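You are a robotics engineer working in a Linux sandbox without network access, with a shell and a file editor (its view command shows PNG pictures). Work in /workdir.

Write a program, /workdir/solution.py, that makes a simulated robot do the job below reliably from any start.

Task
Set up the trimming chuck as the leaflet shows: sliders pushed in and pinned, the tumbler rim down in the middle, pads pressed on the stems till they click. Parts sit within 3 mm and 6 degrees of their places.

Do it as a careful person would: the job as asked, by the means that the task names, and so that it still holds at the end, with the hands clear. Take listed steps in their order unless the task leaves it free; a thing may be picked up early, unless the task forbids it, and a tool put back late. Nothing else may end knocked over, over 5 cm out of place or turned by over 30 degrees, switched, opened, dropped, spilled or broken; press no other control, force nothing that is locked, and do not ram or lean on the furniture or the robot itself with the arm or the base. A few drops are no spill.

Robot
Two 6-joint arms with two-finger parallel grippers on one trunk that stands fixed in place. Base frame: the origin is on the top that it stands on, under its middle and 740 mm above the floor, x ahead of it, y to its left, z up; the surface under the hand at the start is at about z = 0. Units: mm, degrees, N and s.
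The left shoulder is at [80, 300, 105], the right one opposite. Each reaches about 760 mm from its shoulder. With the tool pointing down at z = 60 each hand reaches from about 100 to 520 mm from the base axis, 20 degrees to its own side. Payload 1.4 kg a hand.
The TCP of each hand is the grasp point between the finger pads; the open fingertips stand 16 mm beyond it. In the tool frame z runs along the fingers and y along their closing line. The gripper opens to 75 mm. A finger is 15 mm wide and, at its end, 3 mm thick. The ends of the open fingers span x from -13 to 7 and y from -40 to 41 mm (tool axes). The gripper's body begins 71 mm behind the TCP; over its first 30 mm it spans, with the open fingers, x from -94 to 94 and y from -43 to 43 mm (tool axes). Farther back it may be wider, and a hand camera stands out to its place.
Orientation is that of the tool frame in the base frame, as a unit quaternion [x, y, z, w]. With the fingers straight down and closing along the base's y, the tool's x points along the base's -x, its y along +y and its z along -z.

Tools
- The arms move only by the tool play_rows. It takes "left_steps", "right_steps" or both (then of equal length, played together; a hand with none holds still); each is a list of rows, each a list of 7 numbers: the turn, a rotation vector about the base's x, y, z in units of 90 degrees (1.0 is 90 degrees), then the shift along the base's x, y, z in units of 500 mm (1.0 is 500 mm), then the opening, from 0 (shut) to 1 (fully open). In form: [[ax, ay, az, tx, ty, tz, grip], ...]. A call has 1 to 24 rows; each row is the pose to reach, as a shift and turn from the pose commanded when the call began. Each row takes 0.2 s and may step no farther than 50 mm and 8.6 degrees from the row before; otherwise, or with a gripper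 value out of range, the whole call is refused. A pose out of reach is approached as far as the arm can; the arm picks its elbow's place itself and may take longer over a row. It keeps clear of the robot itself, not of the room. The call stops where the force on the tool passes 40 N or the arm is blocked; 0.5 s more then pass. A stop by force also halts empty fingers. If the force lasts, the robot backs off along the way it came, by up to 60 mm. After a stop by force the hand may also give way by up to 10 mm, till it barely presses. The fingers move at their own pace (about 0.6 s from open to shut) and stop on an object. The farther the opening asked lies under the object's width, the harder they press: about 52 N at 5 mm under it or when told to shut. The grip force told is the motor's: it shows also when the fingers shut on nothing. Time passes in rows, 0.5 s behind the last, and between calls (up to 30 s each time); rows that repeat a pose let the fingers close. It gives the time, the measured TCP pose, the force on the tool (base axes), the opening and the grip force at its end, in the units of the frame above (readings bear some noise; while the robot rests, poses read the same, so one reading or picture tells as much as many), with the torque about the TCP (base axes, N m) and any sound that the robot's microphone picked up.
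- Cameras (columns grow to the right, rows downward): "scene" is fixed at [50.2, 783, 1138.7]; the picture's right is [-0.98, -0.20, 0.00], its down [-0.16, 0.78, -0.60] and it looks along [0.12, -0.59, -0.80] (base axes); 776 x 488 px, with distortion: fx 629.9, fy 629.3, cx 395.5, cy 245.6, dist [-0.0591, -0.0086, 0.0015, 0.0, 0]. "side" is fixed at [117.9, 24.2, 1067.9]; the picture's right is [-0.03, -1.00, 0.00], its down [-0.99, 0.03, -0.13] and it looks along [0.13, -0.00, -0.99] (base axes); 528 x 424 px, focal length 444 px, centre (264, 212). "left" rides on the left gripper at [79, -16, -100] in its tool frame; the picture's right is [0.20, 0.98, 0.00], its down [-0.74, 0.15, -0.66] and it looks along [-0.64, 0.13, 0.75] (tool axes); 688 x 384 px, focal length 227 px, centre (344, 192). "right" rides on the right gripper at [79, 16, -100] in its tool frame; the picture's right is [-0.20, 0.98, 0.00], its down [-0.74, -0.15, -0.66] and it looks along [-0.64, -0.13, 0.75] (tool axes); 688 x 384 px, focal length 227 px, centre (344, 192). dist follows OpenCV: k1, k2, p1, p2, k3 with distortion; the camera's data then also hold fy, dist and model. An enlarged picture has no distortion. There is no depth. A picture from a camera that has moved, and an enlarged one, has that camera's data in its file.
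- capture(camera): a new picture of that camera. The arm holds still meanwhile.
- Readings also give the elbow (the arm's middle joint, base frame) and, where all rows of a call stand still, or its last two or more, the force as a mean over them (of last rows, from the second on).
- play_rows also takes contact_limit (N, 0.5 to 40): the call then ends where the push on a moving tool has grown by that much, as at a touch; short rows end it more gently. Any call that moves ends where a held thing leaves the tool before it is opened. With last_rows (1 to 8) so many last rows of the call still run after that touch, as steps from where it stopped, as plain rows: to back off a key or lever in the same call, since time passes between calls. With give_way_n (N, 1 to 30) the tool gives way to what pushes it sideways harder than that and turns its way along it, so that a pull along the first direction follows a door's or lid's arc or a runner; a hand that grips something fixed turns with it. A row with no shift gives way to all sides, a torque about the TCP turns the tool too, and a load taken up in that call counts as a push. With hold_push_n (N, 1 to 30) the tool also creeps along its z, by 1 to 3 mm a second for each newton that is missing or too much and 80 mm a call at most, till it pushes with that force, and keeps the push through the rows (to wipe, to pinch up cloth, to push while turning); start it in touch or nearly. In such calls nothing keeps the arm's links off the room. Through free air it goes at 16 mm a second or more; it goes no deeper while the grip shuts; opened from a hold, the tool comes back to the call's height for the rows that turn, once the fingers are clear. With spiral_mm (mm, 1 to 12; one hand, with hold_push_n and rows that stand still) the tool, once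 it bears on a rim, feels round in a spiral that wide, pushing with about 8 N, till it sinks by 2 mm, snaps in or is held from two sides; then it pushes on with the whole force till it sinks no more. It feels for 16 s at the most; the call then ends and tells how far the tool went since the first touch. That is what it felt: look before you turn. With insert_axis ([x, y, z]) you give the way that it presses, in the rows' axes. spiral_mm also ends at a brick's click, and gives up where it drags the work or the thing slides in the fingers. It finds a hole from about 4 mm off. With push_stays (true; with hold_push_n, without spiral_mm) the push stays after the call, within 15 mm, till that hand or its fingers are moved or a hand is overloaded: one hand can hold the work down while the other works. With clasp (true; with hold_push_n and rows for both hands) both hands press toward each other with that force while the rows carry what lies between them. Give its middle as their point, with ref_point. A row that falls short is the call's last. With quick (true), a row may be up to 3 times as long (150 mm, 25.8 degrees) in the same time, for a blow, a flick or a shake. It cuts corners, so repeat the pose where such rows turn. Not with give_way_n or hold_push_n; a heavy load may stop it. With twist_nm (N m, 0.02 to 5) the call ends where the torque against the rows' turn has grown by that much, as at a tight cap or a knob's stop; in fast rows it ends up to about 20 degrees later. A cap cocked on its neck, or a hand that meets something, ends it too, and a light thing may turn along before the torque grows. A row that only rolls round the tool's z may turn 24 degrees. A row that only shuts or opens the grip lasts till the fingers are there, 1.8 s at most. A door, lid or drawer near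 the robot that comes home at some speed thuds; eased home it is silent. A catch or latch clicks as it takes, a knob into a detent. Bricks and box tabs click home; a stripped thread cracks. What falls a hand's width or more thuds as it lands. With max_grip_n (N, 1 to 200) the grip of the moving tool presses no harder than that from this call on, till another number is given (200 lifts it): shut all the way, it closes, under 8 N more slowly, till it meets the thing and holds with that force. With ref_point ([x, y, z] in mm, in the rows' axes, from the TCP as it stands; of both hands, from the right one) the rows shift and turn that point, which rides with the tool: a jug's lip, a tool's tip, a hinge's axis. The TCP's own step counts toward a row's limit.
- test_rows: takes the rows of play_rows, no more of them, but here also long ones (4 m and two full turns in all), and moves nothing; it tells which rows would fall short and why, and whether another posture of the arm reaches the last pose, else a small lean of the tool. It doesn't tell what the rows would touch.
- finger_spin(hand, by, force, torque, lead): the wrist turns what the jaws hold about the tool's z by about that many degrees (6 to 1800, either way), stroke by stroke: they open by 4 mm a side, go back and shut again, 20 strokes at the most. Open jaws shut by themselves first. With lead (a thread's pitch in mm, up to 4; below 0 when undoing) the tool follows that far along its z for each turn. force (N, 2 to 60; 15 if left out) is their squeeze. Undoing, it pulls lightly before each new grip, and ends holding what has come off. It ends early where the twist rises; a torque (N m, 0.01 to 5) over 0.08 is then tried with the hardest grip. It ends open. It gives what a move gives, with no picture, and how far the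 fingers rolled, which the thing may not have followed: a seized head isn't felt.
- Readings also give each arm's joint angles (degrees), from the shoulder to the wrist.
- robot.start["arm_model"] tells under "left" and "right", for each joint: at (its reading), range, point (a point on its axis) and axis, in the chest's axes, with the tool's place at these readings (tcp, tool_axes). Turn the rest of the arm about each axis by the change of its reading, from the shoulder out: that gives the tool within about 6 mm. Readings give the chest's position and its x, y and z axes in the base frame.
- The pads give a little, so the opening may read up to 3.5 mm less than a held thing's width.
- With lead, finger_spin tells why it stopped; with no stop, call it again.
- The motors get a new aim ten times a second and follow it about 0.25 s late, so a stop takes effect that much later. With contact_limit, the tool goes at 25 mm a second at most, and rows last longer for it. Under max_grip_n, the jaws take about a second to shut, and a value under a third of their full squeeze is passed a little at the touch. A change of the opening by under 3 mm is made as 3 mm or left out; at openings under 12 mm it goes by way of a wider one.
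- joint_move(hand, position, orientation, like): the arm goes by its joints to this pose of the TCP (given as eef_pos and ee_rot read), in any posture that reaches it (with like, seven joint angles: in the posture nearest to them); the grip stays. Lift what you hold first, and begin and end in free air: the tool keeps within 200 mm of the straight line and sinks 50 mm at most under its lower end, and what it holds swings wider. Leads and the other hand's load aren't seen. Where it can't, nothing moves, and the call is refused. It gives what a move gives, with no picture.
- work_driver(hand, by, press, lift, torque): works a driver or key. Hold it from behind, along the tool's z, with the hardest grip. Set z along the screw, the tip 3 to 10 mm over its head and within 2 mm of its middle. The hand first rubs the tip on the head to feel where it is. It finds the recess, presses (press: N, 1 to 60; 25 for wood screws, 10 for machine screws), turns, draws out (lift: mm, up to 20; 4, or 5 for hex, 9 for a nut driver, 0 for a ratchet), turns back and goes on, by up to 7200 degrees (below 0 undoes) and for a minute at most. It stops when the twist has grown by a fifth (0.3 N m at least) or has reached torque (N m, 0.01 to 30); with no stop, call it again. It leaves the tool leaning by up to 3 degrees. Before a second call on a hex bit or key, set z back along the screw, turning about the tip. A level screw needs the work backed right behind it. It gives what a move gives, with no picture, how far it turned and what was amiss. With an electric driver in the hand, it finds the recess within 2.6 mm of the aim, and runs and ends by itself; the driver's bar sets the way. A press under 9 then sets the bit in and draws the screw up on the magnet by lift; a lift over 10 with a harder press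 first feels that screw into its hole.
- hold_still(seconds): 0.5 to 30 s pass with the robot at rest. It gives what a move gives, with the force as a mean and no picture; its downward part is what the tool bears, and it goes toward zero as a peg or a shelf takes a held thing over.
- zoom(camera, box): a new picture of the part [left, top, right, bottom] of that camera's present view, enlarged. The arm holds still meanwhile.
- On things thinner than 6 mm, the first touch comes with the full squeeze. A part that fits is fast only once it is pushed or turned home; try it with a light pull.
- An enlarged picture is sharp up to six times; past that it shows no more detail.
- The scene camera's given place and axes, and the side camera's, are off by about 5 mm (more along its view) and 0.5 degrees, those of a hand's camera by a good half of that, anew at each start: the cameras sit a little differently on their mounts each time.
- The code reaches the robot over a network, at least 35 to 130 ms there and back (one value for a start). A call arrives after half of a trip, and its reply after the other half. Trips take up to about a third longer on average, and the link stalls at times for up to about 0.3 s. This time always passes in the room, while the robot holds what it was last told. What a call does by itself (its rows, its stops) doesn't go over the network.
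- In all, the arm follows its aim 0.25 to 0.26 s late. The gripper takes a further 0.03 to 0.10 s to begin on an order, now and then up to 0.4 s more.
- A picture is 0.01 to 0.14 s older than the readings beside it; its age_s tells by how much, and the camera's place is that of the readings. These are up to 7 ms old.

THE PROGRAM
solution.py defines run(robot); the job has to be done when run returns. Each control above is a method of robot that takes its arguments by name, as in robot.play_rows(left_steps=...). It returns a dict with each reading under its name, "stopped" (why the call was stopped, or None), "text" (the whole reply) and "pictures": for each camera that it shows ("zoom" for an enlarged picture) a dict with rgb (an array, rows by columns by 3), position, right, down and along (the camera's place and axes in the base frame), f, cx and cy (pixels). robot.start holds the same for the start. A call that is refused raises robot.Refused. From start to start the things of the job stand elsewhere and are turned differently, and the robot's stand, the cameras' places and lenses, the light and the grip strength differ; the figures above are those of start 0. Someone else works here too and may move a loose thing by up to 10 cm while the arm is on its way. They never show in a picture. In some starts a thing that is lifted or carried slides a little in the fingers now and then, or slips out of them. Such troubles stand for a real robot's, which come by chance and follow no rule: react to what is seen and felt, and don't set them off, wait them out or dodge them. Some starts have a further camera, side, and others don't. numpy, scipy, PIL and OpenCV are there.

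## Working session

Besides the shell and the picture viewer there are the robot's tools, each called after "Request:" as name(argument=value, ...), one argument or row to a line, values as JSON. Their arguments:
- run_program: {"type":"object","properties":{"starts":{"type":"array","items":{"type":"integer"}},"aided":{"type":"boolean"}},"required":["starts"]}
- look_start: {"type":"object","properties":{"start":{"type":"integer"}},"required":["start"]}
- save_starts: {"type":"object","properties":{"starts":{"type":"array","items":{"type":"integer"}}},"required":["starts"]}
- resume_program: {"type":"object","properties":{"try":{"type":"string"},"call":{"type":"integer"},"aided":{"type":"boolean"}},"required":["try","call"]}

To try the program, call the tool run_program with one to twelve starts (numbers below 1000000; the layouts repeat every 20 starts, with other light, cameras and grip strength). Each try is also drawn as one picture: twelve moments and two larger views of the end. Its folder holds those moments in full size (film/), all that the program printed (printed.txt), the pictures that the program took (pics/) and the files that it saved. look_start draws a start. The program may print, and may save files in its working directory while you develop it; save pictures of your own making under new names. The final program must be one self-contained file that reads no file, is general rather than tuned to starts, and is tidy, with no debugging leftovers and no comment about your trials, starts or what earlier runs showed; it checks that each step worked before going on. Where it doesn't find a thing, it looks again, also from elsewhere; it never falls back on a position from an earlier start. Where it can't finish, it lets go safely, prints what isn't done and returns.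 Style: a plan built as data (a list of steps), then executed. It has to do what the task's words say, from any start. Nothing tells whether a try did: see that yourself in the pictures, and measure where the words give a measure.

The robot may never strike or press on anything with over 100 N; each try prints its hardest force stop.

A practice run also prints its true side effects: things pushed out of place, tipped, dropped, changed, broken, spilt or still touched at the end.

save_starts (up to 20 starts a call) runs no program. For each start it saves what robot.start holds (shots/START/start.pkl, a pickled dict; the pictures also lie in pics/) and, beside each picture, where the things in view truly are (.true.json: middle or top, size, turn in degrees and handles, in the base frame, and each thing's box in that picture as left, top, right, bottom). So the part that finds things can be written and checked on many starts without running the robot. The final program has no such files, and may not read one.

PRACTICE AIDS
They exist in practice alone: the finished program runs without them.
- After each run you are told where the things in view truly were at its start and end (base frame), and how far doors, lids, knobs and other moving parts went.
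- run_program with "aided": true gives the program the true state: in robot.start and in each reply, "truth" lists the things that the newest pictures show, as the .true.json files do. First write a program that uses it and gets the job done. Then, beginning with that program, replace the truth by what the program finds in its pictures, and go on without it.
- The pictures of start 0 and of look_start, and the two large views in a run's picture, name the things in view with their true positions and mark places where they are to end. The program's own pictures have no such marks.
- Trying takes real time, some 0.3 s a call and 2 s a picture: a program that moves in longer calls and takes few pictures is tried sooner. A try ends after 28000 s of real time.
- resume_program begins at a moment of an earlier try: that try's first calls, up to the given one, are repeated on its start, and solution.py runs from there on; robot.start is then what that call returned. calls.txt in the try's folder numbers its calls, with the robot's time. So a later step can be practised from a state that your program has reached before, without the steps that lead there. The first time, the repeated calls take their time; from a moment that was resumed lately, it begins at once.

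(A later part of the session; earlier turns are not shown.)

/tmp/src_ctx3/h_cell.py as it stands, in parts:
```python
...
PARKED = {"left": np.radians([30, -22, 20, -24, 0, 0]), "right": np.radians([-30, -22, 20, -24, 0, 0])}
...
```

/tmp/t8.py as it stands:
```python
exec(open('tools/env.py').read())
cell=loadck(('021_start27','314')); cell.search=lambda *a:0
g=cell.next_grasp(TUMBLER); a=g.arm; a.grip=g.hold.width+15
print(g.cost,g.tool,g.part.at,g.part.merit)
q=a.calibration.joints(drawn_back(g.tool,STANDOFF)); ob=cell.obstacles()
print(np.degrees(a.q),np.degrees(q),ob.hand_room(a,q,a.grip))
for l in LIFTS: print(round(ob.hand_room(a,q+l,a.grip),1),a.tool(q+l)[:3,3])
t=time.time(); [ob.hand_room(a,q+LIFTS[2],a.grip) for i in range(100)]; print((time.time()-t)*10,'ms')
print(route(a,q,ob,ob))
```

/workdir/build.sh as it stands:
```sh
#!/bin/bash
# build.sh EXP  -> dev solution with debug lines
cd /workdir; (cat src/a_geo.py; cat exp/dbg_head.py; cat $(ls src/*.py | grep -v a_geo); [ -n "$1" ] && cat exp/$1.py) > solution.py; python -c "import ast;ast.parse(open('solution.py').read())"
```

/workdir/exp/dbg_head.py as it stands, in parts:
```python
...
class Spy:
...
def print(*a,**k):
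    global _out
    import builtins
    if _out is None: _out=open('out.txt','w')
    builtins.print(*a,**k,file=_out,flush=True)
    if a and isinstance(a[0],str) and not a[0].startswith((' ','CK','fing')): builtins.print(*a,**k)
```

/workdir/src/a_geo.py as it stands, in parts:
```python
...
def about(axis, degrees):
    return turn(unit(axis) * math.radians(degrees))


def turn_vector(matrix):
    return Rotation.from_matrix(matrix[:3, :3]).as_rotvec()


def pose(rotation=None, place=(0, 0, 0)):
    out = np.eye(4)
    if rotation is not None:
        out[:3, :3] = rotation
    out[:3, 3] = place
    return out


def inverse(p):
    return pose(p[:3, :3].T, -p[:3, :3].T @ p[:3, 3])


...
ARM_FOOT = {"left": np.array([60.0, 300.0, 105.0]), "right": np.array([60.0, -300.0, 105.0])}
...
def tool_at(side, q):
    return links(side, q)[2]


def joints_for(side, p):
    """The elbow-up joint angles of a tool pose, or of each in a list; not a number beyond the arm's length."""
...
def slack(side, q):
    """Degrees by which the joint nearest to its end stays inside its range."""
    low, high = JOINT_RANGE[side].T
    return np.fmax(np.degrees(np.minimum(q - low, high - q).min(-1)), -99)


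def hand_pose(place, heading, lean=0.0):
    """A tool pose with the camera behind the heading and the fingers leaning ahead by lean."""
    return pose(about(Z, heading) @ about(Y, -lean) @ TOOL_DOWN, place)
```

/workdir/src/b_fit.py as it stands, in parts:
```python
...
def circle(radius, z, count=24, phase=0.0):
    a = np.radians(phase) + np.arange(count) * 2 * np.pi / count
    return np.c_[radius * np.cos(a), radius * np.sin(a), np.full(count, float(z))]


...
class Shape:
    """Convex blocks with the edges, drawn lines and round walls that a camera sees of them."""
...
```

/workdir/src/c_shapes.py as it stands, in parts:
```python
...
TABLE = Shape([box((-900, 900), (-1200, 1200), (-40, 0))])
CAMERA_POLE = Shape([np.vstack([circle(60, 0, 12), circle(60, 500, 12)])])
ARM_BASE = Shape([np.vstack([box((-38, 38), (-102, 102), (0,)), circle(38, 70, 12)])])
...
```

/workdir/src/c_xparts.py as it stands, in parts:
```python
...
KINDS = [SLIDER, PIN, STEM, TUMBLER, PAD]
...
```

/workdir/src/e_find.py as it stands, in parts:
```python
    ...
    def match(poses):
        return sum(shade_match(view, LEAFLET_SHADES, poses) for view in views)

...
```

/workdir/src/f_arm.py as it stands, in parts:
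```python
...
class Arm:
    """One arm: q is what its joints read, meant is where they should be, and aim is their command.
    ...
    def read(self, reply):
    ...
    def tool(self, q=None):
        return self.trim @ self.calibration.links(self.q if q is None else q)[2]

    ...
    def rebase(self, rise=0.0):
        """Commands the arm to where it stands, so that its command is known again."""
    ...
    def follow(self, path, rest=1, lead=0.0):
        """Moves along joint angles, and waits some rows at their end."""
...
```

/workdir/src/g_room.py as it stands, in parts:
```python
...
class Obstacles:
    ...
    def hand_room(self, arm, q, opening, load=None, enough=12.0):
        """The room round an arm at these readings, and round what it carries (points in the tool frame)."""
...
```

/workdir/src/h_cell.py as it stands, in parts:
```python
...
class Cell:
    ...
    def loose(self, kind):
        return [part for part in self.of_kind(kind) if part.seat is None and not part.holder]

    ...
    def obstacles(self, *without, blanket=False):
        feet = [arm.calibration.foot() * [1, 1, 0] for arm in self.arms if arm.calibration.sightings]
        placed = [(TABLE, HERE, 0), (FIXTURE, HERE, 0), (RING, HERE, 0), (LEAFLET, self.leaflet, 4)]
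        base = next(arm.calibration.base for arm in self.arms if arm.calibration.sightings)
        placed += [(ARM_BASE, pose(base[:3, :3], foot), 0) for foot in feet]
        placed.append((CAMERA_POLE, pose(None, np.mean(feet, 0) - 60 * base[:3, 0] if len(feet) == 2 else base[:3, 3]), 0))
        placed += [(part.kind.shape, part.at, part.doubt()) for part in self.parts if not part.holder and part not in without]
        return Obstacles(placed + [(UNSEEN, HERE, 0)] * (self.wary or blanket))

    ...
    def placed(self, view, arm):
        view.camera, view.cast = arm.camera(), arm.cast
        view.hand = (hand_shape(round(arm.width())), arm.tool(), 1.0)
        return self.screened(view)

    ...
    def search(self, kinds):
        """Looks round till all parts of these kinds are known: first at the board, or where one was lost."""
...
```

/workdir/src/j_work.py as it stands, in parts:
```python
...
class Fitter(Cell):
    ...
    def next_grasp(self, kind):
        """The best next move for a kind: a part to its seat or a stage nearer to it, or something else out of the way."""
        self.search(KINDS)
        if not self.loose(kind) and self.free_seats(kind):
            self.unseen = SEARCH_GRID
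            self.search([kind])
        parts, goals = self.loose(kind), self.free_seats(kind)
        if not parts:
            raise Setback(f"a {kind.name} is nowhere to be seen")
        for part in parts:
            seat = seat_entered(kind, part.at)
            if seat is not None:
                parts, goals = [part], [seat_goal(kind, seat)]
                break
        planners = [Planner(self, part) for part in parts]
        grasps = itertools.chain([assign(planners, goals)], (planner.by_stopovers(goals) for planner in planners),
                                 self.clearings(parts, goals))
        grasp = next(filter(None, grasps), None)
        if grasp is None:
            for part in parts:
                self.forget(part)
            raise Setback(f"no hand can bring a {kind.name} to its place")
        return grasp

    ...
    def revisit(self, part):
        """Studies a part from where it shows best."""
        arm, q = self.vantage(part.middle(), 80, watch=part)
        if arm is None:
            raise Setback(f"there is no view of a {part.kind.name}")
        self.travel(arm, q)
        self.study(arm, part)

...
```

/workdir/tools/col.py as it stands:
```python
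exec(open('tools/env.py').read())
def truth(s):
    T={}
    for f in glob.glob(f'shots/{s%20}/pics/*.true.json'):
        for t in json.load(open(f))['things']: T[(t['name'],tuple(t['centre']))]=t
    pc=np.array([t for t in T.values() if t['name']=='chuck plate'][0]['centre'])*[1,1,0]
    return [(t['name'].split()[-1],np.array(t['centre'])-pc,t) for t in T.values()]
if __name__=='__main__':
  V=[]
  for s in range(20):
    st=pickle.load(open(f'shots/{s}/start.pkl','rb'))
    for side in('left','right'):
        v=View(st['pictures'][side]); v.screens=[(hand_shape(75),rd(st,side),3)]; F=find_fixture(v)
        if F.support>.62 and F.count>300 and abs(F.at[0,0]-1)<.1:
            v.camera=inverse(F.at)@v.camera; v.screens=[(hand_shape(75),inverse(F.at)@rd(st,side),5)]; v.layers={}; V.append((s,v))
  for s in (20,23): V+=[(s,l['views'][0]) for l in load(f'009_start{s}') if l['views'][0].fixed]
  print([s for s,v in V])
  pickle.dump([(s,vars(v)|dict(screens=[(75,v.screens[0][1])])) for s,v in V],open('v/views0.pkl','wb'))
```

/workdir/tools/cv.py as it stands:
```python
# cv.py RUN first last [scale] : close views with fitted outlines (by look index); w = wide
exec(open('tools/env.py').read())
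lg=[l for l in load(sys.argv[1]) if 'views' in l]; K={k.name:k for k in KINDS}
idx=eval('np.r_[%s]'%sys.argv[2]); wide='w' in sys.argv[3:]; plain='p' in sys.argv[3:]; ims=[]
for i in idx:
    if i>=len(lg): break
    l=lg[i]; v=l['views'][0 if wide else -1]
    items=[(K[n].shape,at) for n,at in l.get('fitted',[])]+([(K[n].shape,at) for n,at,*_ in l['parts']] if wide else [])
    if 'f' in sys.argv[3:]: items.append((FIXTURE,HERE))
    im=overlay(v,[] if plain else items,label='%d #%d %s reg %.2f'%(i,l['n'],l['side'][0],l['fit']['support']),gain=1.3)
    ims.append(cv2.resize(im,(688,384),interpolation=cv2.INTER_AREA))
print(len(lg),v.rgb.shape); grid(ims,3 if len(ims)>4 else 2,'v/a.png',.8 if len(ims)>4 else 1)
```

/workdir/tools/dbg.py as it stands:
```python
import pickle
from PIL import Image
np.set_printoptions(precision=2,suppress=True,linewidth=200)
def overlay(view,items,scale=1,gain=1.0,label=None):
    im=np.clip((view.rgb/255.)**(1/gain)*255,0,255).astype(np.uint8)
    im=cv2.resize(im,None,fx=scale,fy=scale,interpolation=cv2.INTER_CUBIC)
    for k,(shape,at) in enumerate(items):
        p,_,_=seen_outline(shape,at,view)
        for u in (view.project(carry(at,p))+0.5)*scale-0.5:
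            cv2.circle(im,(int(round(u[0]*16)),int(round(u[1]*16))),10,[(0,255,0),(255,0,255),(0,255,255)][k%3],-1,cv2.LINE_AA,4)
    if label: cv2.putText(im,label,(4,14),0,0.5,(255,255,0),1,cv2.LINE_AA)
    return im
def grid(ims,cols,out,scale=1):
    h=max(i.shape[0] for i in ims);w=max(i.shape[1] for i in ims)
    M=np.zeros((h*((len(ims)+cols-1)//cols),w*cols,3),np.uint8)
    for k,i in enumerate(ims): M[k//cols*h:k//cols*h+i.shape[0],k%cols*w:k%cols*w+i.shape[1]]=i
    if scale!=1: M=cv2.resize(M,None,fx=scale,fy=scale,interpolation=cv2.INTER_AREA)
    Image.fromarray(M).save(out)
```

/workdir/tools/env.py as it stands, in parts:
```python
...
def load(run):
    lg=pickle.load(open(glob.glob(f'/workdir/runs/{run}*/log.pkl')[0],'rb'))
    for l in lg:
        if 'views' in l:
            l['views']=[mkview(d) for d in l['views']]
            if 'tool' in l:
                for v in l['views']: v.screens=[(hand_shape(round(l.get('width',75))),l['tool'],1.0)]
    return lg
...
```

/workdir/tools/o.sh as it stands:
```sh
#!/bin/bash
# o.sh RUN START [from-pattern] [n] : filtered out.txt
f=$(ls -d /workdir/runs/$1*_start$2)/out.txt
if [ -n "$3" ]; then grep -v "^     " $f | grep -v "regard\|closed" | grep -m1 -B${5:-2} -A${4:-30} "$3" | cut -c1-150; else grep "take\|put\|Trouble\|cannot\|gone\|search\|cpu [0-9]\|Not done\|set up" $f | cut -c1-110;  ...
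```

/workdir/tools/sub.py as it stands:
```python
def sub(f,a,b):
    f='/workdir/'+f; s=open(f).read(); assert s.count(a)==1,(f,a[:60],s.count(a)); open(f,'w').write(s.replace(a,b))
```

View /workdir/v/a.png

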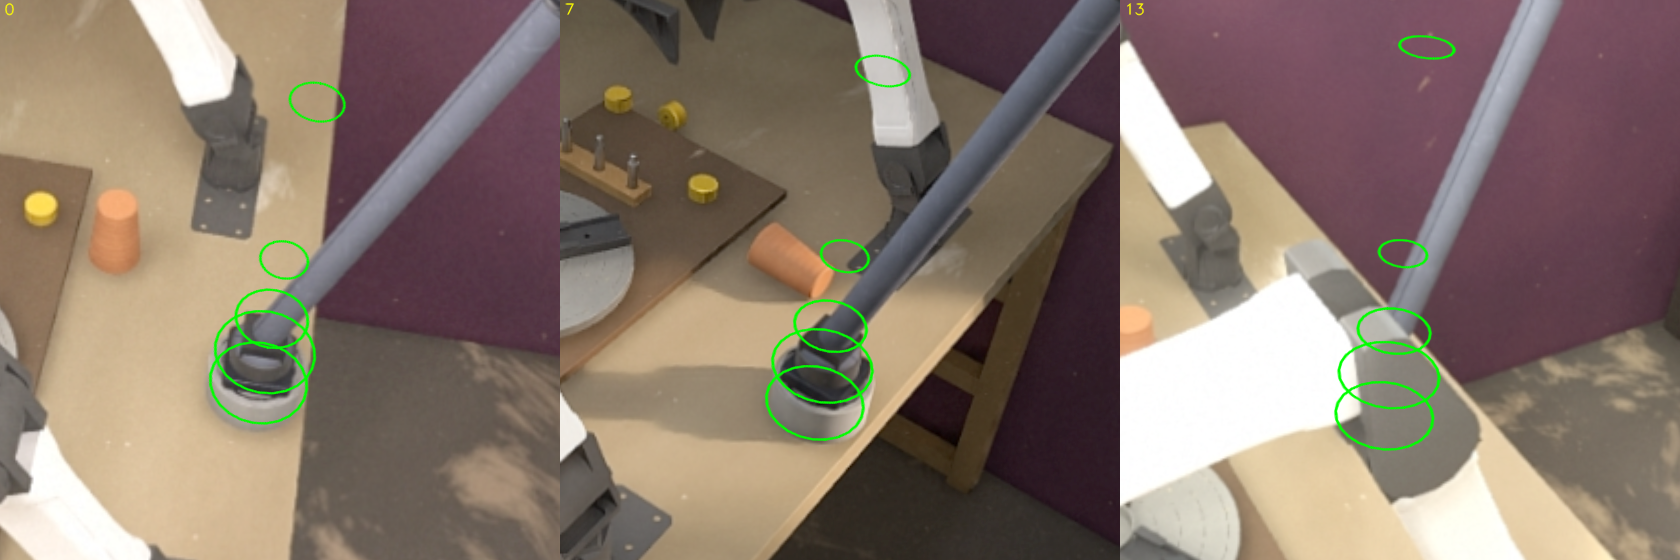

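```bash
cd /workdir; cat > /tmp/e8.py <<'E'
exec(open('tools/sub.py').read())
sub('src/c_shapes.py','''CAMERA_POLE = Shape([np.vstack([circle(60, 0, 12), circle(60, 500, 12)])])''','''CAMERA_POLE = Shape([np.vstack([circle(54, 0, 12), circle(54, 50, 12), circle(38, 110, 12)]),
                     np.vstack([circle(30, 110, 12), circle(30, 500, 12) - 90 * X])])''')
sub('src/h_cell.py','''        placed.append((CAMERA_POLE, pose(None, np.mean(feet, 0) - 60 * base[:3, 0] if len(feet) == 2 else base[:3, 3]), 0))
''','''        placed.append((CAMERA_POLE, pose(base[:3, :3], np.mean(feet, 0) - 60 * base[:3, 0]) if len(feet) == 2 else base, 0))
''')
sub('src/j_work.py','''        self.search(KINDS)
        if not self.loose(kind) and''','''        self.search(KINDS)
        for part in self.loose(kind):
            if part.merit < 0.7 and kind.tint:
                self.revisit(part)
        if not self.loose(kind) and''')
E
python /tmp/e8.py; cat >> /tmp/t8.py <<'E'
for qq in np.linspace([q[0],*PARKED['right'][1:]],q,8): print(round(ob.hand_room(a,qq,a.grip),1),a.tool(qq)[:3,3].round())
E
python /tmp/t8.py | tail -20
```

```text
Traceback (most recent call last):
  File "/tmp/t8.py", line 3, in <module>
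    g=cell.next_grasp(TUMBLER); a=g.arm; a.grip=g.hold.width+15
  File "/workdir/src/j_work.py", line 32, in next_grasp
    self.revisit(part)
    ~~~~~~~~~~~~^^^^^^
  File "/workdir/src/j_work.py", line 279, in revisit
    self.travel(arm, q)
    ~~~~~~~~~~~^^^^^^^^
  File "/workdir/src/h_cell.py", line 44, in travel
    self.swing(arm, goal, rest)
    ~~~~~~~~~~^^^^^^^^^^^^^^^^^
  File "/workdir/src/h_cell.py", line 56, in swing
    arm.follow(path, rest)
    ~~~~~~~~~~^^^^^^^^^^^^
  File "/workdir/src/f_arm.py", line 122, in follow
    self.play(aims + aims[-1:] * rest)
    ~~~~~~~~~^^^^^^^^^^^^^^^^^^^^^^^^^
  File "/workdir/src/f_arm.py", line 105, in play
    self.read(self.robot.play_rows(**{self.side + "_steps": np.array(steps).tolist()}, **options))
              ^^^^^^^^^^^^^^^^^^^^
AttributeError: 'FR' object has no attribute 'play_rows'
```

```bash
cd /workdir; sed -i 's/cell.search=lambda \*a:0/cell.search=cell.revisit=lambda *a:0/' /tmp/t8.py tools/pl.py; python /tmp/t8.py | tail -20
```

```text
 [   0.      0.      0.      1.  ]] 0.5258397343918014
[ 45.73  38.18 -37.05 -21.12   0.26  -4.75] [121.82   2.    40.83 -17.75 -25.71  40.08] 7.467103423645707
12.0 [-279.02 -189.51   86.71]
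12.0 [-274.52 -197.03  104.73]
-2.7 [-300.12 -155.74  107.57]
-4.8 [-248.45 -238.75   78.16]
12.0 [-270.02 -204.57  124.24]
-21.3 [-314.85 -132.62  155.01]
-27.0 [-236.45 -258.04   72.33]
3.6 [-251.93 -233.64  114.66]
0.5375146865844727 ms
[array([ 0.8 , -0.38,  0.35, -0.42,  0.  ,  0.  ]), array([ 2.13, -0.38,  0.71, -0.17, -0.45,  0.7 ]), array([ 2.13,  0.03,  0.71, -0.31, -0.45,  0.7 ])]
-14.8 [-417. -152.  181.]
-15.6 [-399. -152.  154.]
-10.5 [-380. -155.  130.]
-6.0 [-360. -159.  110.]
-1.1 [-340. -165.   94.]
4.3 [-320. -171.   82.]
3.9 [-300. -178.   73.]
7.5 [-282. -184.   67.]
```

```bash
cd /workdir; ./build.sh wrap
```

```text
(no output)
```

Request:
run_program(
  starts=[45,47,29,31,36,43],
)

```text
start 45: the program ran to its end; ended at 1198 s after 591 calls; force stops 1, the hardest at 47 N; side effects: chuck pad is still touched; picture: runs/022_start45/film.png
truly, at the start (base frame, mm): jaw slider middle [441.0, 249.0, 26.0], turned -9.0 degrees; locking pin middle [395.0, 315.0, 30.0], turned -90.0 degrees; jaw stem middle [395.0, -125.0, 42.0], turned -90.0 degrees; jaw slider middle [313.0, 245.0, 26.0], turned 156.0 degrees; locking pin middle [340.0, 315.0, 30.0], turned -90.0 degrees; jaw stem middle [345.0, -125.0, 42.0], turned -90.0 degrees; jaw slider middle [135.0, 238.0, 19.0], turned -129.0 degrees; locking pin middle [285.0, 315.0, 30.0], turned -90.0 degrees; jaw stem middle [295.0, -125.0, 42.0], turned -90.0 degrees; upturned tumbler middle [210.0, -140.0, 55.0], turned -90.0 degrees; jaw pad middle [454.0, -250.0, 17.0], turned 136.0 degrees; jaw pad middle [344.0, -204.0, 22.0], turned 4.0 degrees; jaw pad middle [264.0, -205.0, 22.0], turned 90.0 degrees; chuck plate middle [305.0, 50.0, 28.0], turned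 -90.0 degrees; chuck board middle [305.0, 50.0, 14.0], turned -90.0 degrees; chuck leaflet middle [585.0, 36.0, 133.0], turned -89.0 degrees
truly, at the end (base frame, mm): jaw slider middle [388.0, 26.0, 50.0], turned 0.0 degrees; locking pin middle [291.0, -38.0, 46.0], turned 88.0 degrees; jaw stem middle [307.0, -9.0, 74.0], turned -65.0 degrees; jaw slider middle [299.0, 78.0, 50.0], turned 120.0 degrees; locking pin middle [292.0, 91.0, 45.0], turned -134.0 degrees; jaw stem middle [284.0, 84.0, 102.0], turned 62.0 degrees; jaw slider middle [298.0, -25.0, 50.0], turned -120.0 degrees; locking pin middle [403.0, 27.0, 46.0], turned -89.0 degrees; jaw stem middle [370.0, 26.0, 74.0], turned -63.0 degrees; upturned tumbler middle [328.0, 27.0, 71.0], turned -64.0 degrees; jaw pad middle [282.0, 80.0, 74.0], turned 89.0 degrees; jaw pad middle [370.0, 26.0, 102.0], turned 15.0 degrees; jaw pad middle [307.0, -9.0, 102.0], turned 118.0 degrees; chuck plate middle [328.0, 27.0, 28.0], turned -90.0 degrees; chuck board middle [328.0, 27.0, 14.0], turned -90.0 degrees; orange t-shirt middle [314.0, 632.0, 32.0], its own corners (two of the hem, then the upper outer ends) [[309.0, 711.0, 1.0], [319.0, 639.0, 1.0], [216.0, 582.0, 1.0], [391.0, 687.0, 1.0]], the middle of its top edge [292.0, 548.0, 5.0], 21% lying open
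Trouble with 'press pad 3 on till it clicks': the pad didn't go home
Trouble with 'press pad 3 on till it clicks': the pad didn't go home
Trouble with 'press pad 3 on till it clicks': the pad didn't go home
Trouble with 'press pad 3 on till it clicks': the left arm was stopped: stopped in row 11 (left hand): the force on the tool passed its limit at 47 N (the readings are from after the stop); the commanded pose is now the measured one
Trouble with 'press pad 3 on till it clicks': the pad didn't go home
Trouble with 'press pad 3 on till it clicks': the right arm can't reach
Trouble with 'take the hands clear': the right arm can't reach
Trouble with 'take the hands clear': the right arm can't reach
Trouble with 'take the hands clear': the right arm can't reach
Trouble with 'take the hands clear': the right arm can't reach
Not done: press pad 3 on till it clicks; check the chuck; take the hands clear

start 47: the simulator could not run this start; take another

start 29: the simulator could not run this start; take another

start 31: the program ran to its end; ended at 1111 s after 605 calls; force stops 0; side effects: none; picture: runs/022_start31/film.png
truly, at the start (base frame, mm): jaw slider middle [462.0, 216.0, 26.0], turned -119.0 degrees; locking pin middle [445.0, 315.0, 30.0], turned -90.0 degrees; jaw stem middle [445.0, -125.0, 42.0], turned -90.0 degrees; jaw slider middle [360.0, 225.0, 26.0], turned 0.0 degrees; locking pin middle [390.0, 315.0, 30.0], turned -90.0 degrees; jaw stem middle [395.0, -125.0, 42.0], turned -90.0 degrees; jaw slider middle [272.0, 225.0, 26.0], turned 0.0 degrees; locking pin middle [264.0, 291.0, 29.0], turned 97.0 degrees; jaw stem middle [345.0, -125.0, 42.0], turned -90.0 degrees; upturned tumbler middle [152.0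, -153.0, 24.0], turned -96.0 degrees; jaw pad middle [478.0, -220.0, 22.0], turned -165.0 degrees; jaw pad middle [398.0, -198.0, 22.0], turned 91.0 degrees; jaw pad middle [314.0, -205.0, 22.0], turned 90.0 degrees; chuck plate middle [355.0, 50.0, 28.0], turned -90.0 degrees; chuck board middle [355.0, 50.0, 14.0], turned -90.0 degrees; chuck leaflet middle [633.0, 133.0, 133.0], turned -93.0 degrees
truly, at the end (base frame, mm): jaw slider middle [324.0, 101.0, 50.0], turned 120.0 degrees; locking pin middle [427.0, 50.0, 46.0], turned -120.0 degrees; jaw stem middle [333.0, 85.0, 74.0], turned -59.0 degrees; jaw slider middle [412.0, 50.0, 50.0], turned 1.0 degrees; locking pin middle [317.0, 114.0, 46.0], turned 0.0 degrees; jaw stem middle [394.0, 49.0, 74.0], turned -75.0 degrees; jaw slider middle [324.0, -2.0, 50.0], turned -120.0 degrees; locking pin middle [317.0, -15.0, 46.0], turned -4.0 degrees; jaw stem middle [333.0, 13.0, 74.0], turned -76.0 degrees; upturned tumbler middle [156.0, -146.0, 25.0], turned -95.0 degrees; jaw pad middle [477.0, -220.0, 22.0], turned -165.0 degrees; jaw pad middle [397.0, -198.0, 22.0], turned 91.0 degrees; jaw pad middle [313.0, -205.0, 22.0], turned 90.0 degrees; orange t-shirt middle [364.0, 632.0, 32.0], its own corners (two of the hem, then the upper outer ends) [[359.0, 711.0, 1.0], [369.0, 639.0, 1.0], [266.0, 582.0, 1.0], [441.0, 687.0, 1.0]], the middle of its top edge [342.0, 548.0, 5.0], 21% lying open; chuck plate middle [354.0, 50.0, 28.0], turned -90.0 degrees; chuck board middle [354.0, 50.0, 14.0], turned -90.0 degrees
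Trouble with 'push slider 2 in': the slider didn't go home
Trouble with 'push slider 3 in': the slider didn't go home
Trouble with 'push slider 3 in': the slider didn't go home
Trouble with 'set the tumbler rim down in the middle': the fingers didn't close on the tumbler
Trouble with 'set the tumbler rim down in the middle': the fingers didn't close on the tumbler
Trouble with 'set the tumbler rim down in the middle': the fingers didn't close on the tumbler
Trouble with 'set the tumbler rim down in the middle': the fingers didn't close on the tumbler
Trouble with 'set the tumbler rim down in the middle': the fingers didn't close on the tumbler
Trouble with 'set the tumbler rim down in the middle': the fingers didn't close on the tumbler
Trouble with 'set the tumbler rim down in the middle': the fingers didn't close on the tumbler
Trouble with 'set the tumbler rim down in the middle': the fingers didn't close on the tumbler
Trouble with 'set the tumbler rim down in the middle': the fingers didn't close on the tumbler
Trouble with 'set the tumbler rim down in the middle': the fingers didn't close on the tumbler
Not done: set the tumbler rim down in the middle; press pad 1 on till it clicks; press pad 2 on till it clicks; press pad 3 on till it clicks; check the chuck; take the hands clear

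start 36: the simulator could not run this start; take another

start 43: the program did not end by itself; ended at 424 s after 268 calls; force stops 0; side effects: none; picture: runs/022_start43/film.png
truly, at the start (base frame, mm): jaw slider middle [448.0, 325.0, 26.0], turned 0.0 degrees; locking pin middle [445.0, 415.0, 30.0], turned -90.0 degrees; jaw stem middle [445.0, -25.0, 42.0], turned -90.0 degrees; jaw slider middle [360.0, 325.0, 26.0], turned 0.0 degrees; locking pin middle [390.0, 415.0, 30.0], turned -90.0 degrees; jaw stem middle [395.0, -25.0, 42.0], turned -90.0 degrees; jaw slider middle [185.0, 0.0, 14.0], turned -91.0 degrees; locking pin middle [335.0, 415.0, 30.0], turned -90.0 degrees; jaw stem middle [345.0, -25.0, 42.0], turned -90.0 degrees; upturned tumbler middle [260.0, -40.0, 55.0], turned -90.0 degrees; jaw pad middle [516.0, -110.0, 17.0], turned -95.0 degrees; jaw pad middle [421.0, -180.0, 17.0], turned -178.0 degrees; jaw pad middle [314.0, -105.0, 22.0], turned 90.0 degrees; chuck plate middle [355.0, 150.0, 28.0], turned -90.0 degrees; chuck board middle [355.0, 150.0, 14.0], turned -90.0 degrees; chuck leaflet middle [625.0, 180.0, 133.0], turned -90.0 degrees
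truly, at the end (base frame, mm): jaw slider middle [326.0, 99.0, 50.0], turned -120.0 degrees; locking pin middle [318.0, 86.0, 46.0], turned 135.0 degrees; jaw stem middle [445.0, -25.0, 42.0], turned -90.0 degrees; jaw slider middle [414.0, 150.0, 50.0], turned 0.0 degrees; locking pin middle [429.0, 150.0, 46.0], turned -115.0 degrees; jaw stem middle [396.0, 150.0, 74.0], turned -59.0 degrees; jaw slider middle [326.0, 201.0, 50.0], turned 120.0 degrees; locking pin middle [318.0, 215.0, 46.0], turned -8.0 degrees; jaw stem middle [335.0, 186.0, 74.0], turned -59.0 degrees; upturned tumbler middle [260.0, -40.0, 55.0], turned -90.0 degrees; jaw pad middle [516.0, -110.0, 17.0], turned -95.0 degrees; jaw pad middle [421.0, -180.0, 17.0], turned -178.0 degrees; jaw pad middle [314.0, -105.0, 22.0], turned 90.0 degrees; chuck plate middle [355.0, 150.0, 28.0], turned -90.0 degrees; chuck board middle [355.0, 150.0, 14.0], turned -90.0 degrees; chuck leaflet middle [625.0, 180.0, 133.0], turned -90.0 degrees
```

```bash
cd /workdir; free -m; cat /sys/fs/cgroup/memory.max /sys/fs/cgroup/memory.events 2>/dev/null; ls -d runs/022*; for s in 47 29 36 43; do echo == $s; ls runs/022_start$s 2>/dev/null | grep -v "^ck_" | tr '\n' ' '; tail -n 2 runs/022_start$s/out.txt 2>/dev/null| cut -c1-140; tail -n 3 runs/022_start$s/printed.txt 2>/dev/null | cut -c1-200; done; du -sh runs; df -h /workdir | tail -1
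```

```text
               total        used        free      shared  buff/cache   available
Mem:            3984         279        3788          13          81        3705
Swap:              0           0           0
runs/022_start29
runs/022_start31
runs/022_start36
runs/022_start43
runs/022_start45
runs/022_start47
== 47
out.txt pics printed.txt solution.py    id tumbler known [-215. -247.   25.] tilt 93 merit 0.81 views 2
   study tumbler [-214.96 -247.02   24.59] tilt 93 merit 0.81 first 0.85 
Trouble with 'set the tumbler rim down in the middle': the fingers didn't close on the tumbler
Trouble with 'set the tumbler rim down in the middle': the fingers didn't close on the tumbler
Trouble with 'set the tumbler rim down in the middle': the fingers didn't close on the tumbler
== 29
out.txt pics printed.txt solution.py Trouble with 'pin slider 3': no hand can bring a pin to its place
   id pin new [131. 266.  20.] tilt 89 merit 0.75 views 1
Trouble with 'pin slider 3': no hand can bring a pin to its place
Trouble with 'pin slider 3': no hand can bring a pin to its place
Trouble with 'pin slider 3': no hand can bring a pin to its place
== 36
out.txt pics printed.txt solution.py    study tumbler [ 8.36 13.55 62.8 ] tilt 92 merit 0.82 first 0.55 
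CK 459 459 t=927 cpu=370
Trouble with 'push slider 2 in': the slider didn't go home
Trouble with 'set the tumbler rim down in the middle': the right arm was stopped: stopped in row 7 (right hand): the held thing left the tool; the commanded pose is now the measured one
The tumbler has slipped out of the right hand.
== 43
calls.txt film film.png out.txt pics printed.txt solution.py    regard 0.92 154 [-0.04  0.03 -0.03] [-0.03 -0.2   0.  ] trim [0.25 0.6  0.46]
   held at [ 0.57  0.31 -0.28]
2.8G	runs
/dev/vda        252G  4.5G   77G   6% /
```

View /workdir/runs/022_start45/film.png

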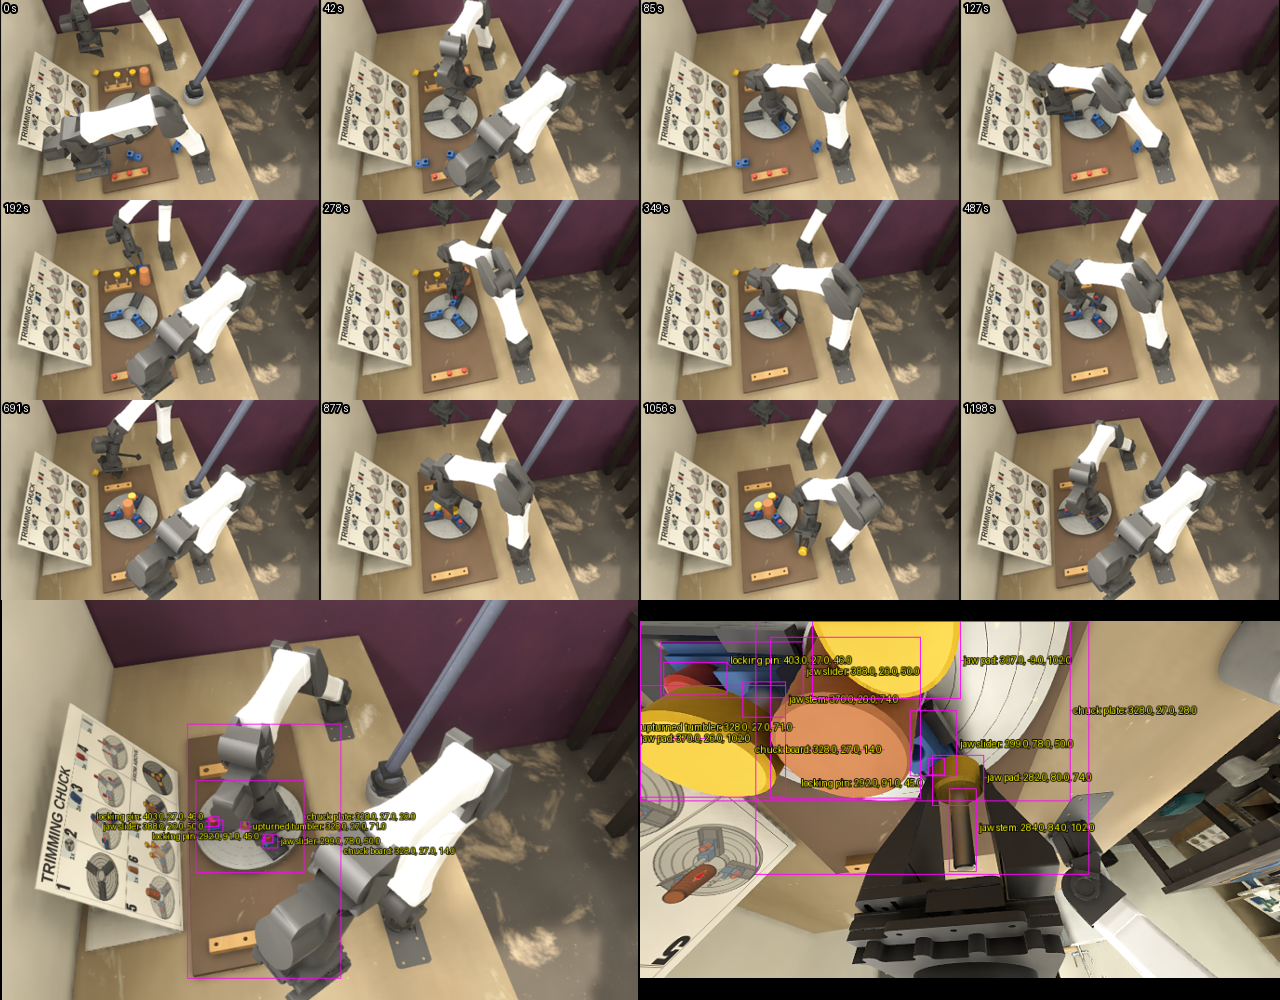

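```bash
cd /workdir; sed -n 239,260p runs/022_start45/out.txt | grep -v approach | cut -c1-140; tools/o.sh 022 45 | head -14; python - <<'E'
exec(open('tools/env.py').read())
lg=load('022_start45')
print([(i,l['n']) for i,l in enumerate(lg) if any(n=='pad' for n,_ in l.get('fitted',[]))][:24])
E
```

```text
 take pad [ 147.79 -300.07   18.1 ] right to 1 cost 6.8 lean 45
   id pad known [ 148. -300.   18.] tilt 44 merit 0.77 views 3
   study pad [ 148.17 -300.42   18.3 ] tilt 44 merit 0.77 first 0.87 
   id pad known [ 148. -301.   18.] tilt 44 merit 0.80 views 3
   study pad [ 148.46 -300.51   17.8 ] tilt 44 merit 0.80 first 0.89 
   closed 30.7 53.1 [ 0.66  0.   -1.19]
   regard 0.77 118 [-0.77 -0.06  0.39] [-0.07  0.09  0.07] trim [ 0.61 -1.79  0.2 ]
 put pad 1 [-20.5   35.51  91.7 ] tilt 0
   regard 0.93 111 [ 0.06  0.01 -0.05] [ 0.06 -0.08 -0.06] trim [ 0.11  0.08 -0.32]
     slid [ 0.3  -0.71  2.32]
     press 5.0 N short -0.1 [-0.07 -1.03 -0.06] [1.4, 0.8, 4.3] None
     press 14.0 N short -2.6 [ 0.54 -1.56 -2.64] [-3.2, -1.6, 11.2] None
     press 20.0 N short -5.5 [ 0.64 -0.64 -5.45] [0.5, -0.1, 17.4] snap
   regard 1.00 38 [-0.15 -0.    0.18] [-0.02 -0.01  0.02] trim [-1.46  1.72  0.19]
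   held at [0.26 0.21 0.16]
   study pad [-20.82  35.71 101.86] tilt 0 merit 0.40 first 0.62 seat 1 True [0.26 0.21 0.16] 0.5
CK 425 425 t=821 cpu=354
  search [-30.  35.  24.] right 337 ['pad']
   id pad new [-21.  35. 102.] tilt 0 merit 0.88 views 1
  search [  40. -280.   24.] right 201 ['pad']
 take slider [  8.68 195.46  25.72] left to 1 cost 2.7 lean 0
 put slider 1 [-29.5  51.1  35.8] tilt 0
 take slider [135.96 198.94  25.78] left to 0 cost 3.5 lean 0
 put slider 0 [59.   0.  35.8] tilt 0
 take slider [-170.5   188.05   18.42] right to None cost 12.0 lean 50
 put slider None [ -95.   -280.24   19.75] tilt 22
 take slider [ -94.77 -282.79   24.62] right to 2 cost 2.7 lean 0
 put slider 2 [-29.5 -51.1  35.8] tilt 0
 take pin [ 90.53 265.2   29.29] left to 2 cost 3.3 lean 0
 put pin 2 [-37.   -64.09  28.8 ] tilt 0
 take pin [-20.07 265.48  29.13] left to 0 cost 3.6 lean 0
 put pin 0 [74.   0.  28.8] tilt 0
 take pin [ 35.06 265.49  29.12] left to 1 cost 4.5 lean 10
[(73, 342), (74, 346), (75, 351), (76, 354), (77, 363), (78, 367), (79, 370), (80, 374), (81, 380), (82, 383), (83, 392), (84, 396), (85, 399), (86, 403), (87, 410), (88, 413), (89, 421), (90, 425), (92, 431), (93, 435), (94, 447), (95, 450), (96, 466), (97, 469)]
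```

```bash
cd /workdir; python tools/cv.py 022_start45 "88,89,90,91"; grep -B1 -A14 "take tumbler" runs/022_start31/out.txt | grep -v approach | head -40 | cut -c1-130
```

```text
115 (384, 688, 3)
CK 423 423 t=735 cpu=357
 take tumbler [-203.2  -203.31   23.39] right to 0 cost 8.6 lean 60
   id tumbler known [-201. -202.   25.] tilt 93 merit 0.78 views 3
   study tumbler [-201.4  -202.32   24.53] tilt 93 merit 0.78 first 0.81 
   id tumbler known [-201. -202.   25.] tilt 93 merit 0.86 views 3
   study tumbler [-201.4  -202.36   24.58] tilt 93 merit 0.86 first 0.91 
   closed 0.0 7.9 [-2.    0.   32.53]
Trouble with 'set the tumbler rim down in the middle': the fingers didn't close on the tumbler
   id tumbler known [-198. -204.   24.] tilt 94 merit 0.86 views 1
 take tumbler [-198.49 -203.77   24.44] right to 0 cost 11.2 lean 60
   id tumbler known [-199. -203.   24.] tilt 94 merit 0.88 views 2
   study tumbler [-198.55 -203.48   23.57] tilt 94 merit 0.88 first 0.91 
   id tumbler known [-198. -204.   23.] tilt 94 merit 0.84 views 3
   study tumbler [-198.43 -203.64   23.36] tilt 94 merit 0.84 first 0.92 
   closed 0.0 28.9 [-5.91  0.   41.59]
Trouble with 'set the tumbler rim down in the middle': the fingers didn't close on the tumbler
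   id tumbler known [-198. -204.   23.] tilt 94 merit 0.88 views 1
 take tumbler [-197.98 -203.8    23.25] right to 0 cost 13.7 lean 70
   id tumbler known [-198. -204.   23.] tilt 94 merit 0.89 views 2
   study tumbler [-197.96 -203.66   23.38] tilt 94 merit 0.89 first 0.92 
   id tumbler known [-198. -204.   24.] tilt 93 merit 0.89 views 3
   study tumbler [-198.2  -203.52   23.74] tilt 93 merit 0.89 first 0.90 
   closed 0.0 40.4 [ 1.75  0.   41.4 ]
Trouble with 'set the tumbler rim down in the middle': the fingers didn't close on the tumbler
   id tumbler known [-198. -204.   24.] tilt 94 merit 0.89 views 1
 take tumbler [-198.3  -203.86   23.61] right to 0 cost 14.1 lean 60
   id tumbler known [-198. -204.   23.] tilt 94 merit 0.91 views 2
   study tumbler [-197.8  -203.7    23.43] tilt 94 merit 0.91 first 0.92 
   id tumbler known [-198. -204.   24.] tilt 94 merit 0.90 views 3
   study tumbler [-197.91 -203.68   23.7 ] tilt 94 merit 0.90 first 0.91 
   closed 0.0 36.9 [-8.92  0.   39.22]
Trouble with 'set the tumbler rim down in the middle': the fingers didn't close on the tumbler
   id tumbler known [-198. -204.   24.] tilt 95 merit 0.89 views 1
 take tumbler [-198.18 -203.54   23.55] right to 0 cost 16.5 lean 70
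   id tumbler known [-198. -204.   23.] tilt 94 merit 0.89 views 2
   study tumbler [-197.93 -203.63   23.11] tilt 94 merit 0.89 first 0.92 
   id tumbler known [-198. -204.   24.] tilt 94 merit 0.90 views 3
   study tumbler [-198.05 -203.63   23.67] tilt 94 merit 0.90 first 0.91 
   closed 0.0 38.4 [ 1.26  0.   36.98]
Trouble with 'set the tumbler rim down in the middle': the fingers didn't close on the tumbler
```

View /workdir/v/a.png

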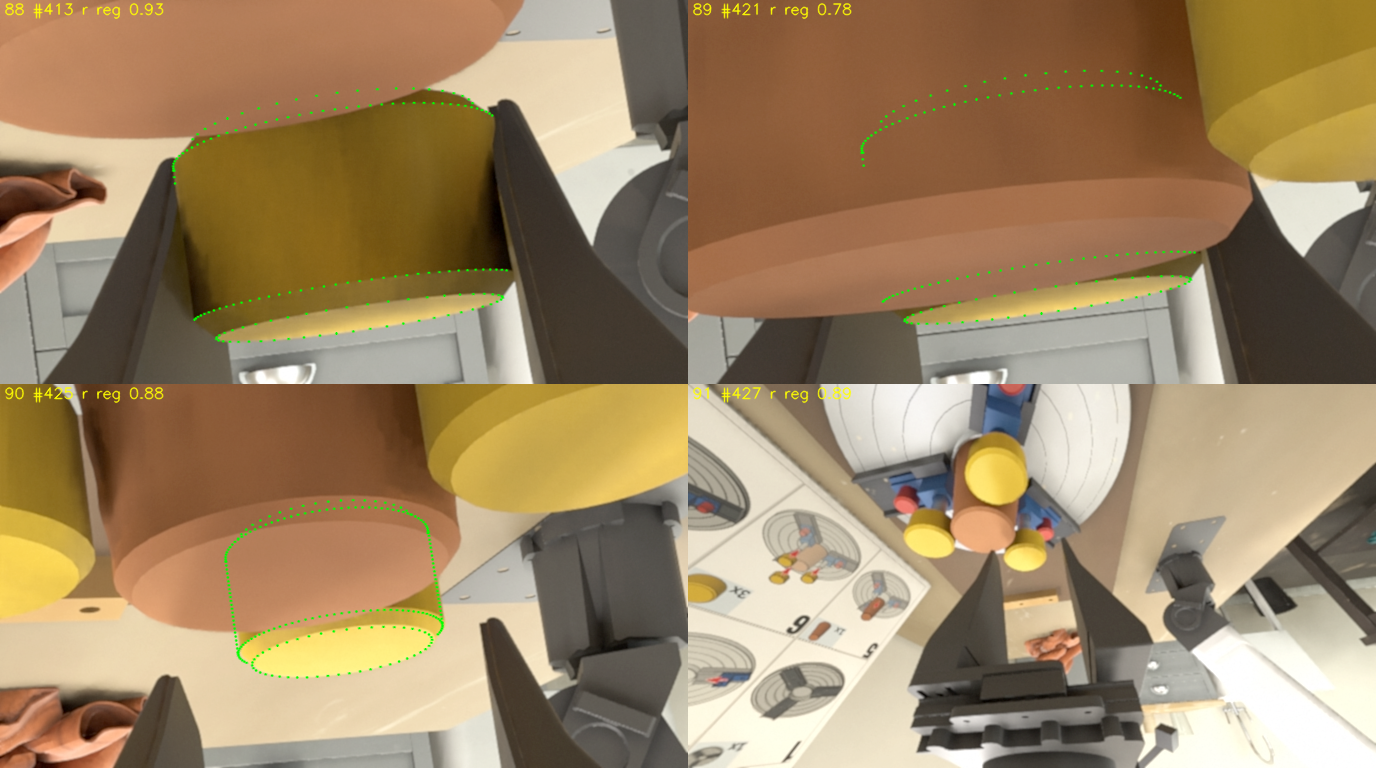

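```bash
cd /workdir; python - <<'E'
import pickle,collections
for s in (31,45):
  C=pickle.load(open(f'runs/022_start{s}/calls.pkl','rb'))
  seen=collections.Counter(); first={}
  import re
  for n,name,k,r in C:
    for line in r.get('text','').split('\n'):
        if not re.match(r'(left|right)_|time_s|chest|(left|right) joints allow',line):
            key=re.sub(r'[-\d.]+','#',line)[:60]; seen[key]+=1; first.setdefault(key,(n,line[:420]))
  for k,v in seen.items(): print(s,v,first[k])
  if s==31:
    for n,name,k,r in C:
        if 424<=n<=440 and name=='play_rows': print(n,r['right_eef_pos'],r['right_joint angles'],r['right_ft_force'])
E
sed -n 428,440p runs/022_start31/calls.txt | cut -c1-200
```

```text
31 116 (6, 'taken')
31 102 (8, '2.59 times; it has an f, cx and cy of its own')
31 17 (428, "right hand out of reach, approached as far as the arm can: row 3 (row 3: the arm would meet the robot's body; short by 11.0 mm and 0.0 degrees)")
31 1 (602, 'the right forearm leant on something, up to 4 N')
424 [114.5, -174.0, 117.8] [114.5, -28.6, 0.0, 135.5, 81.1, 114.2, -56.9] [-0.4, 2.1, 1.4]
425 [104.6, -151.8, 69.6] [115.1, -4.7, 0.0, 135.9, 72.6, 114.7, -57.0] [-0.1, -1.5, 1.1]
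428 [113.5, -152.3, 59.5] [112.4, -4.7, 0.0, 138.3, 69.0, 115.5, -59.0] [-1.3, 0.1, 1.1]
429 [113.5, -152.4, 59.5] [112.4, -4.7, 0.0, 138.3, 69.0, 115.5, -59.0] [-0.7, -0.1, 0.9]
432 [112.4, -152.8, 60.3] [112.7, -5.6, 0.0, 138.5, 69.1, 115.3, -59.0] [1.1, 1.0, 1.9]
433 [113.5, -154.2, 59.9] [112.4, -5.4, 0.0, 138.6, 69.3, 115.3, -59.5] [1.2, 0.0, 0.9]
434 [115.0, -153.9, 60.0] [112.1, -5.1, 0.0, 138.6, 69.3, 115.5, -60.0] [-0.6, -0.1, 1.1]
435 [116.0, -154.8, 60.3] [112.1, -5.1, 0.0, 138.8, 69.5, 115.7, -60.1] [0.4, -0.1, 1.4]
436 [116.3, -155.7, 60.0] [111.9, -5.1, 0.0, 138.8, 69.7, 115.5, -60.5] [1.1, 0.2, 1.1]
437 [119.1, -154.6, 62.1] [112.0, -5.0, 0.0, 138.9, 69.7, 116.9, -60.3] [0.8, 0.6, 1.2]
438 [119.2, -154.7, 61.9] [111.9, -5.0, 0.0, 139.0, 69.7, 116.9, -60.3] [0.3, 0.6, 0.9]
439 [119.2, -154.4, 61.4] [111.9, -5.0, 0.0, 139.0, 69.5, 116.8, -60.3] [0.1, 1.0, 0.2]
440 [87.2, -142.6, 119.7] [118.7, -3.5, 0.0, 124.0, 86.9, 113.8, -53.7] [2.5, -0.5, -0.9]
45 117 (6, 'taken')
45 113 (8, '2.59 times; it has an f, cx and cy of its own')
45 3 (360, 'heard: snap')
45 4 (536, "left hand out of reach, approached as far as the arm can: row 12 (row 12: the arm would meet the robot's body; short by 6.0 mm and 1.0 degrees)")
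45 40 (540, 'stops so far: 1, the hardest at 47 N')
45 1 (540, 'stopped in row 11 (left hand): the force on the tool passed its limit at 47 N (the readings are from after the stop); the commanded pose is now the measured one')
428 745.7 s play_rows
429 746.4 s play_rows
430 746.5 s capture
431 746.5 s zoom
432 750.9 s play_rows
433 753.4 s play_rows
434 756.0 s play_rows
435 758.6 s play_rows
436 761.1 s play_rows
437 766.1 s play_rows
438 767.7 s play_rows
439 769.0 s play_rows
440 771.8 s play_rows
```

```bash
cd /workdir; cat > exp/e20.py <<'E'
def run(robot):
    robot=Spy(robot); rng=np.random.default_rng(robot.start['time_s'].__hash__()%1+int(abs(robot.start['left_eef_pos'][0])*10)); out=[]
    arms=[Arm(robot,'left'),Arm(robot,'right')]
    for a in arms:
        a.rebase(4); a.follow([PARKED[a.side]],0)
    t0=time.time()
    for it in range(1100):
        a=arms[it%2]; s=1 if a.side=='left' else -1
        while 1:
            p=np.array([rng.uniform(60,240),s*rng.uniform(-60,420),rng.uniform(15,110)])
            tool=hand_pose(p,rng.uniform(0,360),rng.uniform(-45,55))@pose(about(X,rng.normal(0,10)))
            q=joints_for(a.side,tool)
            if slack(a.side,q)>3 and tool[2,2]<-.4 and np.linalg.norm(p[:2]-ARM_FOOT[a.side][:2])>60: break
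        up=q.copy(); 
        hub=np.r_[np.clip(q[0]*s,-60,30)*s*0+np.clip(q[0],-.9,.9),np.radians([0,-15,-20]),q[4],q[5]]
        path=[a.aim*(1-k)+hub*k for k in (.34,.67,1)]+[hub*(1-k)+q*k for k in (.25,.5,.75,.9,1)]
        st=tool_at(a.side,a.aim); g=rng.choice([.3,.5,.8])
        steps=[[*turn_vector(p@inverse(st))/(math.pi/2),*(p[:3,3]-st[:3,3])/500,g] for p in (tool_at(a.side,r) for r in path)]
        try: r=robot.test_rows(**{a.side+'_steps':np.array(steps).tolist()})['text']
        except robot.Refused as e: r='REF '+str(e)
        out.append((a.side,np.array(path),g,r))
    pickle.dump(out,open('probe.pkl','wb')); print('done',time.time()-t0)
E
./build.sh e20
```

```text
(no output)
```

Request:
run_program(
  starts=[0],
)

```text
start 0: the program ran to its end; ended at 87 s after 1104 calls; force stops 0; side effects: none; picture: runs/023_start0/film.png
truly, at the start (base frame, mm): jaw slider middle [448.0, 225.0, 26.0], turned 0.0 degrees; locking pin middle [445.0, 315.0, 30.0], turned -90.0 degrees; jaw stem middle [445.0, -125.0, 42.0], turned -90.0 degrees; jaw slider middle [373.0, 228.0, 26.0], turned 76.0 degrees; locking pin middle [390.0, 315.0, 30.0], turned -90.0 degrees; jaw stem middle [395.0, -125.0, 42.0], turned -90.0 degrees; jaw slider middle [301.0, 224.0, 26.0], turned 36.0 degrees; locking pin middle [335.0, 315.0, 30.0], turned -90.0 degrees; jaw stem middle [345.0, -125.0, 42.0], turned -90.0 degrees; upturned tumbler middle [170.0, -149.0, 43.0], turned 125.0 degrees; jaw pad middle [475.0, -270.0, 17.0], turned 10.0 degrees; jaw pad middle [442.0, -187.0, 22.0], turned 79.0 degrees; jaw pad middle [257.0, -178.0, 22.0], turned -103.0 degrees; chuck plate middle [355.0, 50.0, 28.0], turned -90.0 degrees; chuck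 board middle [355.0, 50.0, 14.0], turned -90.0 degrees; chuck leaflet middle [629.0, 72.0, 133.0], turned -85.0 degrees
truly, at the end (base frame, mm): jaw slider middle [448.0, 225.0, 26.0], turned 0.0 degrees; locking pin middle [445.0, 315.0, 30.0], turned -90.0 degrees; jaw stem middle [445.0, -125.0, 42.0], turned -90.0 degrees; jaw slider middle [373.0, 228.0, 26.0], turned 76.0 degrees; locking pin middle [390.0, 315.0, 30.0], turned -90.0 degrees; jaw stem middle [395.0, -125.0, 42.0], turned -90.0 degrees; jaw slider middle [301.0, 224.0, 26.0], turned 36.0 degrees; locking pin middle [335.0, 315.0, 30.0], turned -90.0 degrees; jaw stem middle [345.0, -125.0, 42.0], turned -90.0 degrees; upturned tumbler middle [170.0, -149.0, 43.0], turned 125.0 degrees; jaw pad middle [475.0, -270.0, 17.0], turned 10.0 degrees; jaw pad middle [442.0, -187.0, 22.0], turned 79.0 degrees; jaw pad middle [257.0, -178.0, 22.0], turned -103.0 degrees; orange t-shirt middle [364.0, 632.0, 32.0], its own corners (two of the hem, then the upper outer ends) [[359.0, 711.0, 1.0], [369.0, 639.0, 1.0], [266.0, 582.0, 1.0], [441.0, 687.0, 1.0]], the middle of its top edge [342.0, 548.0, 5.0], 21% lying open; chuck plate middle [355.0, 50.0, 28.0], turned -90.0 degrees; chuck board middle [355.0, 50.0, 14.0], turned -90.0 degrees
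done 138.81447958946228
```

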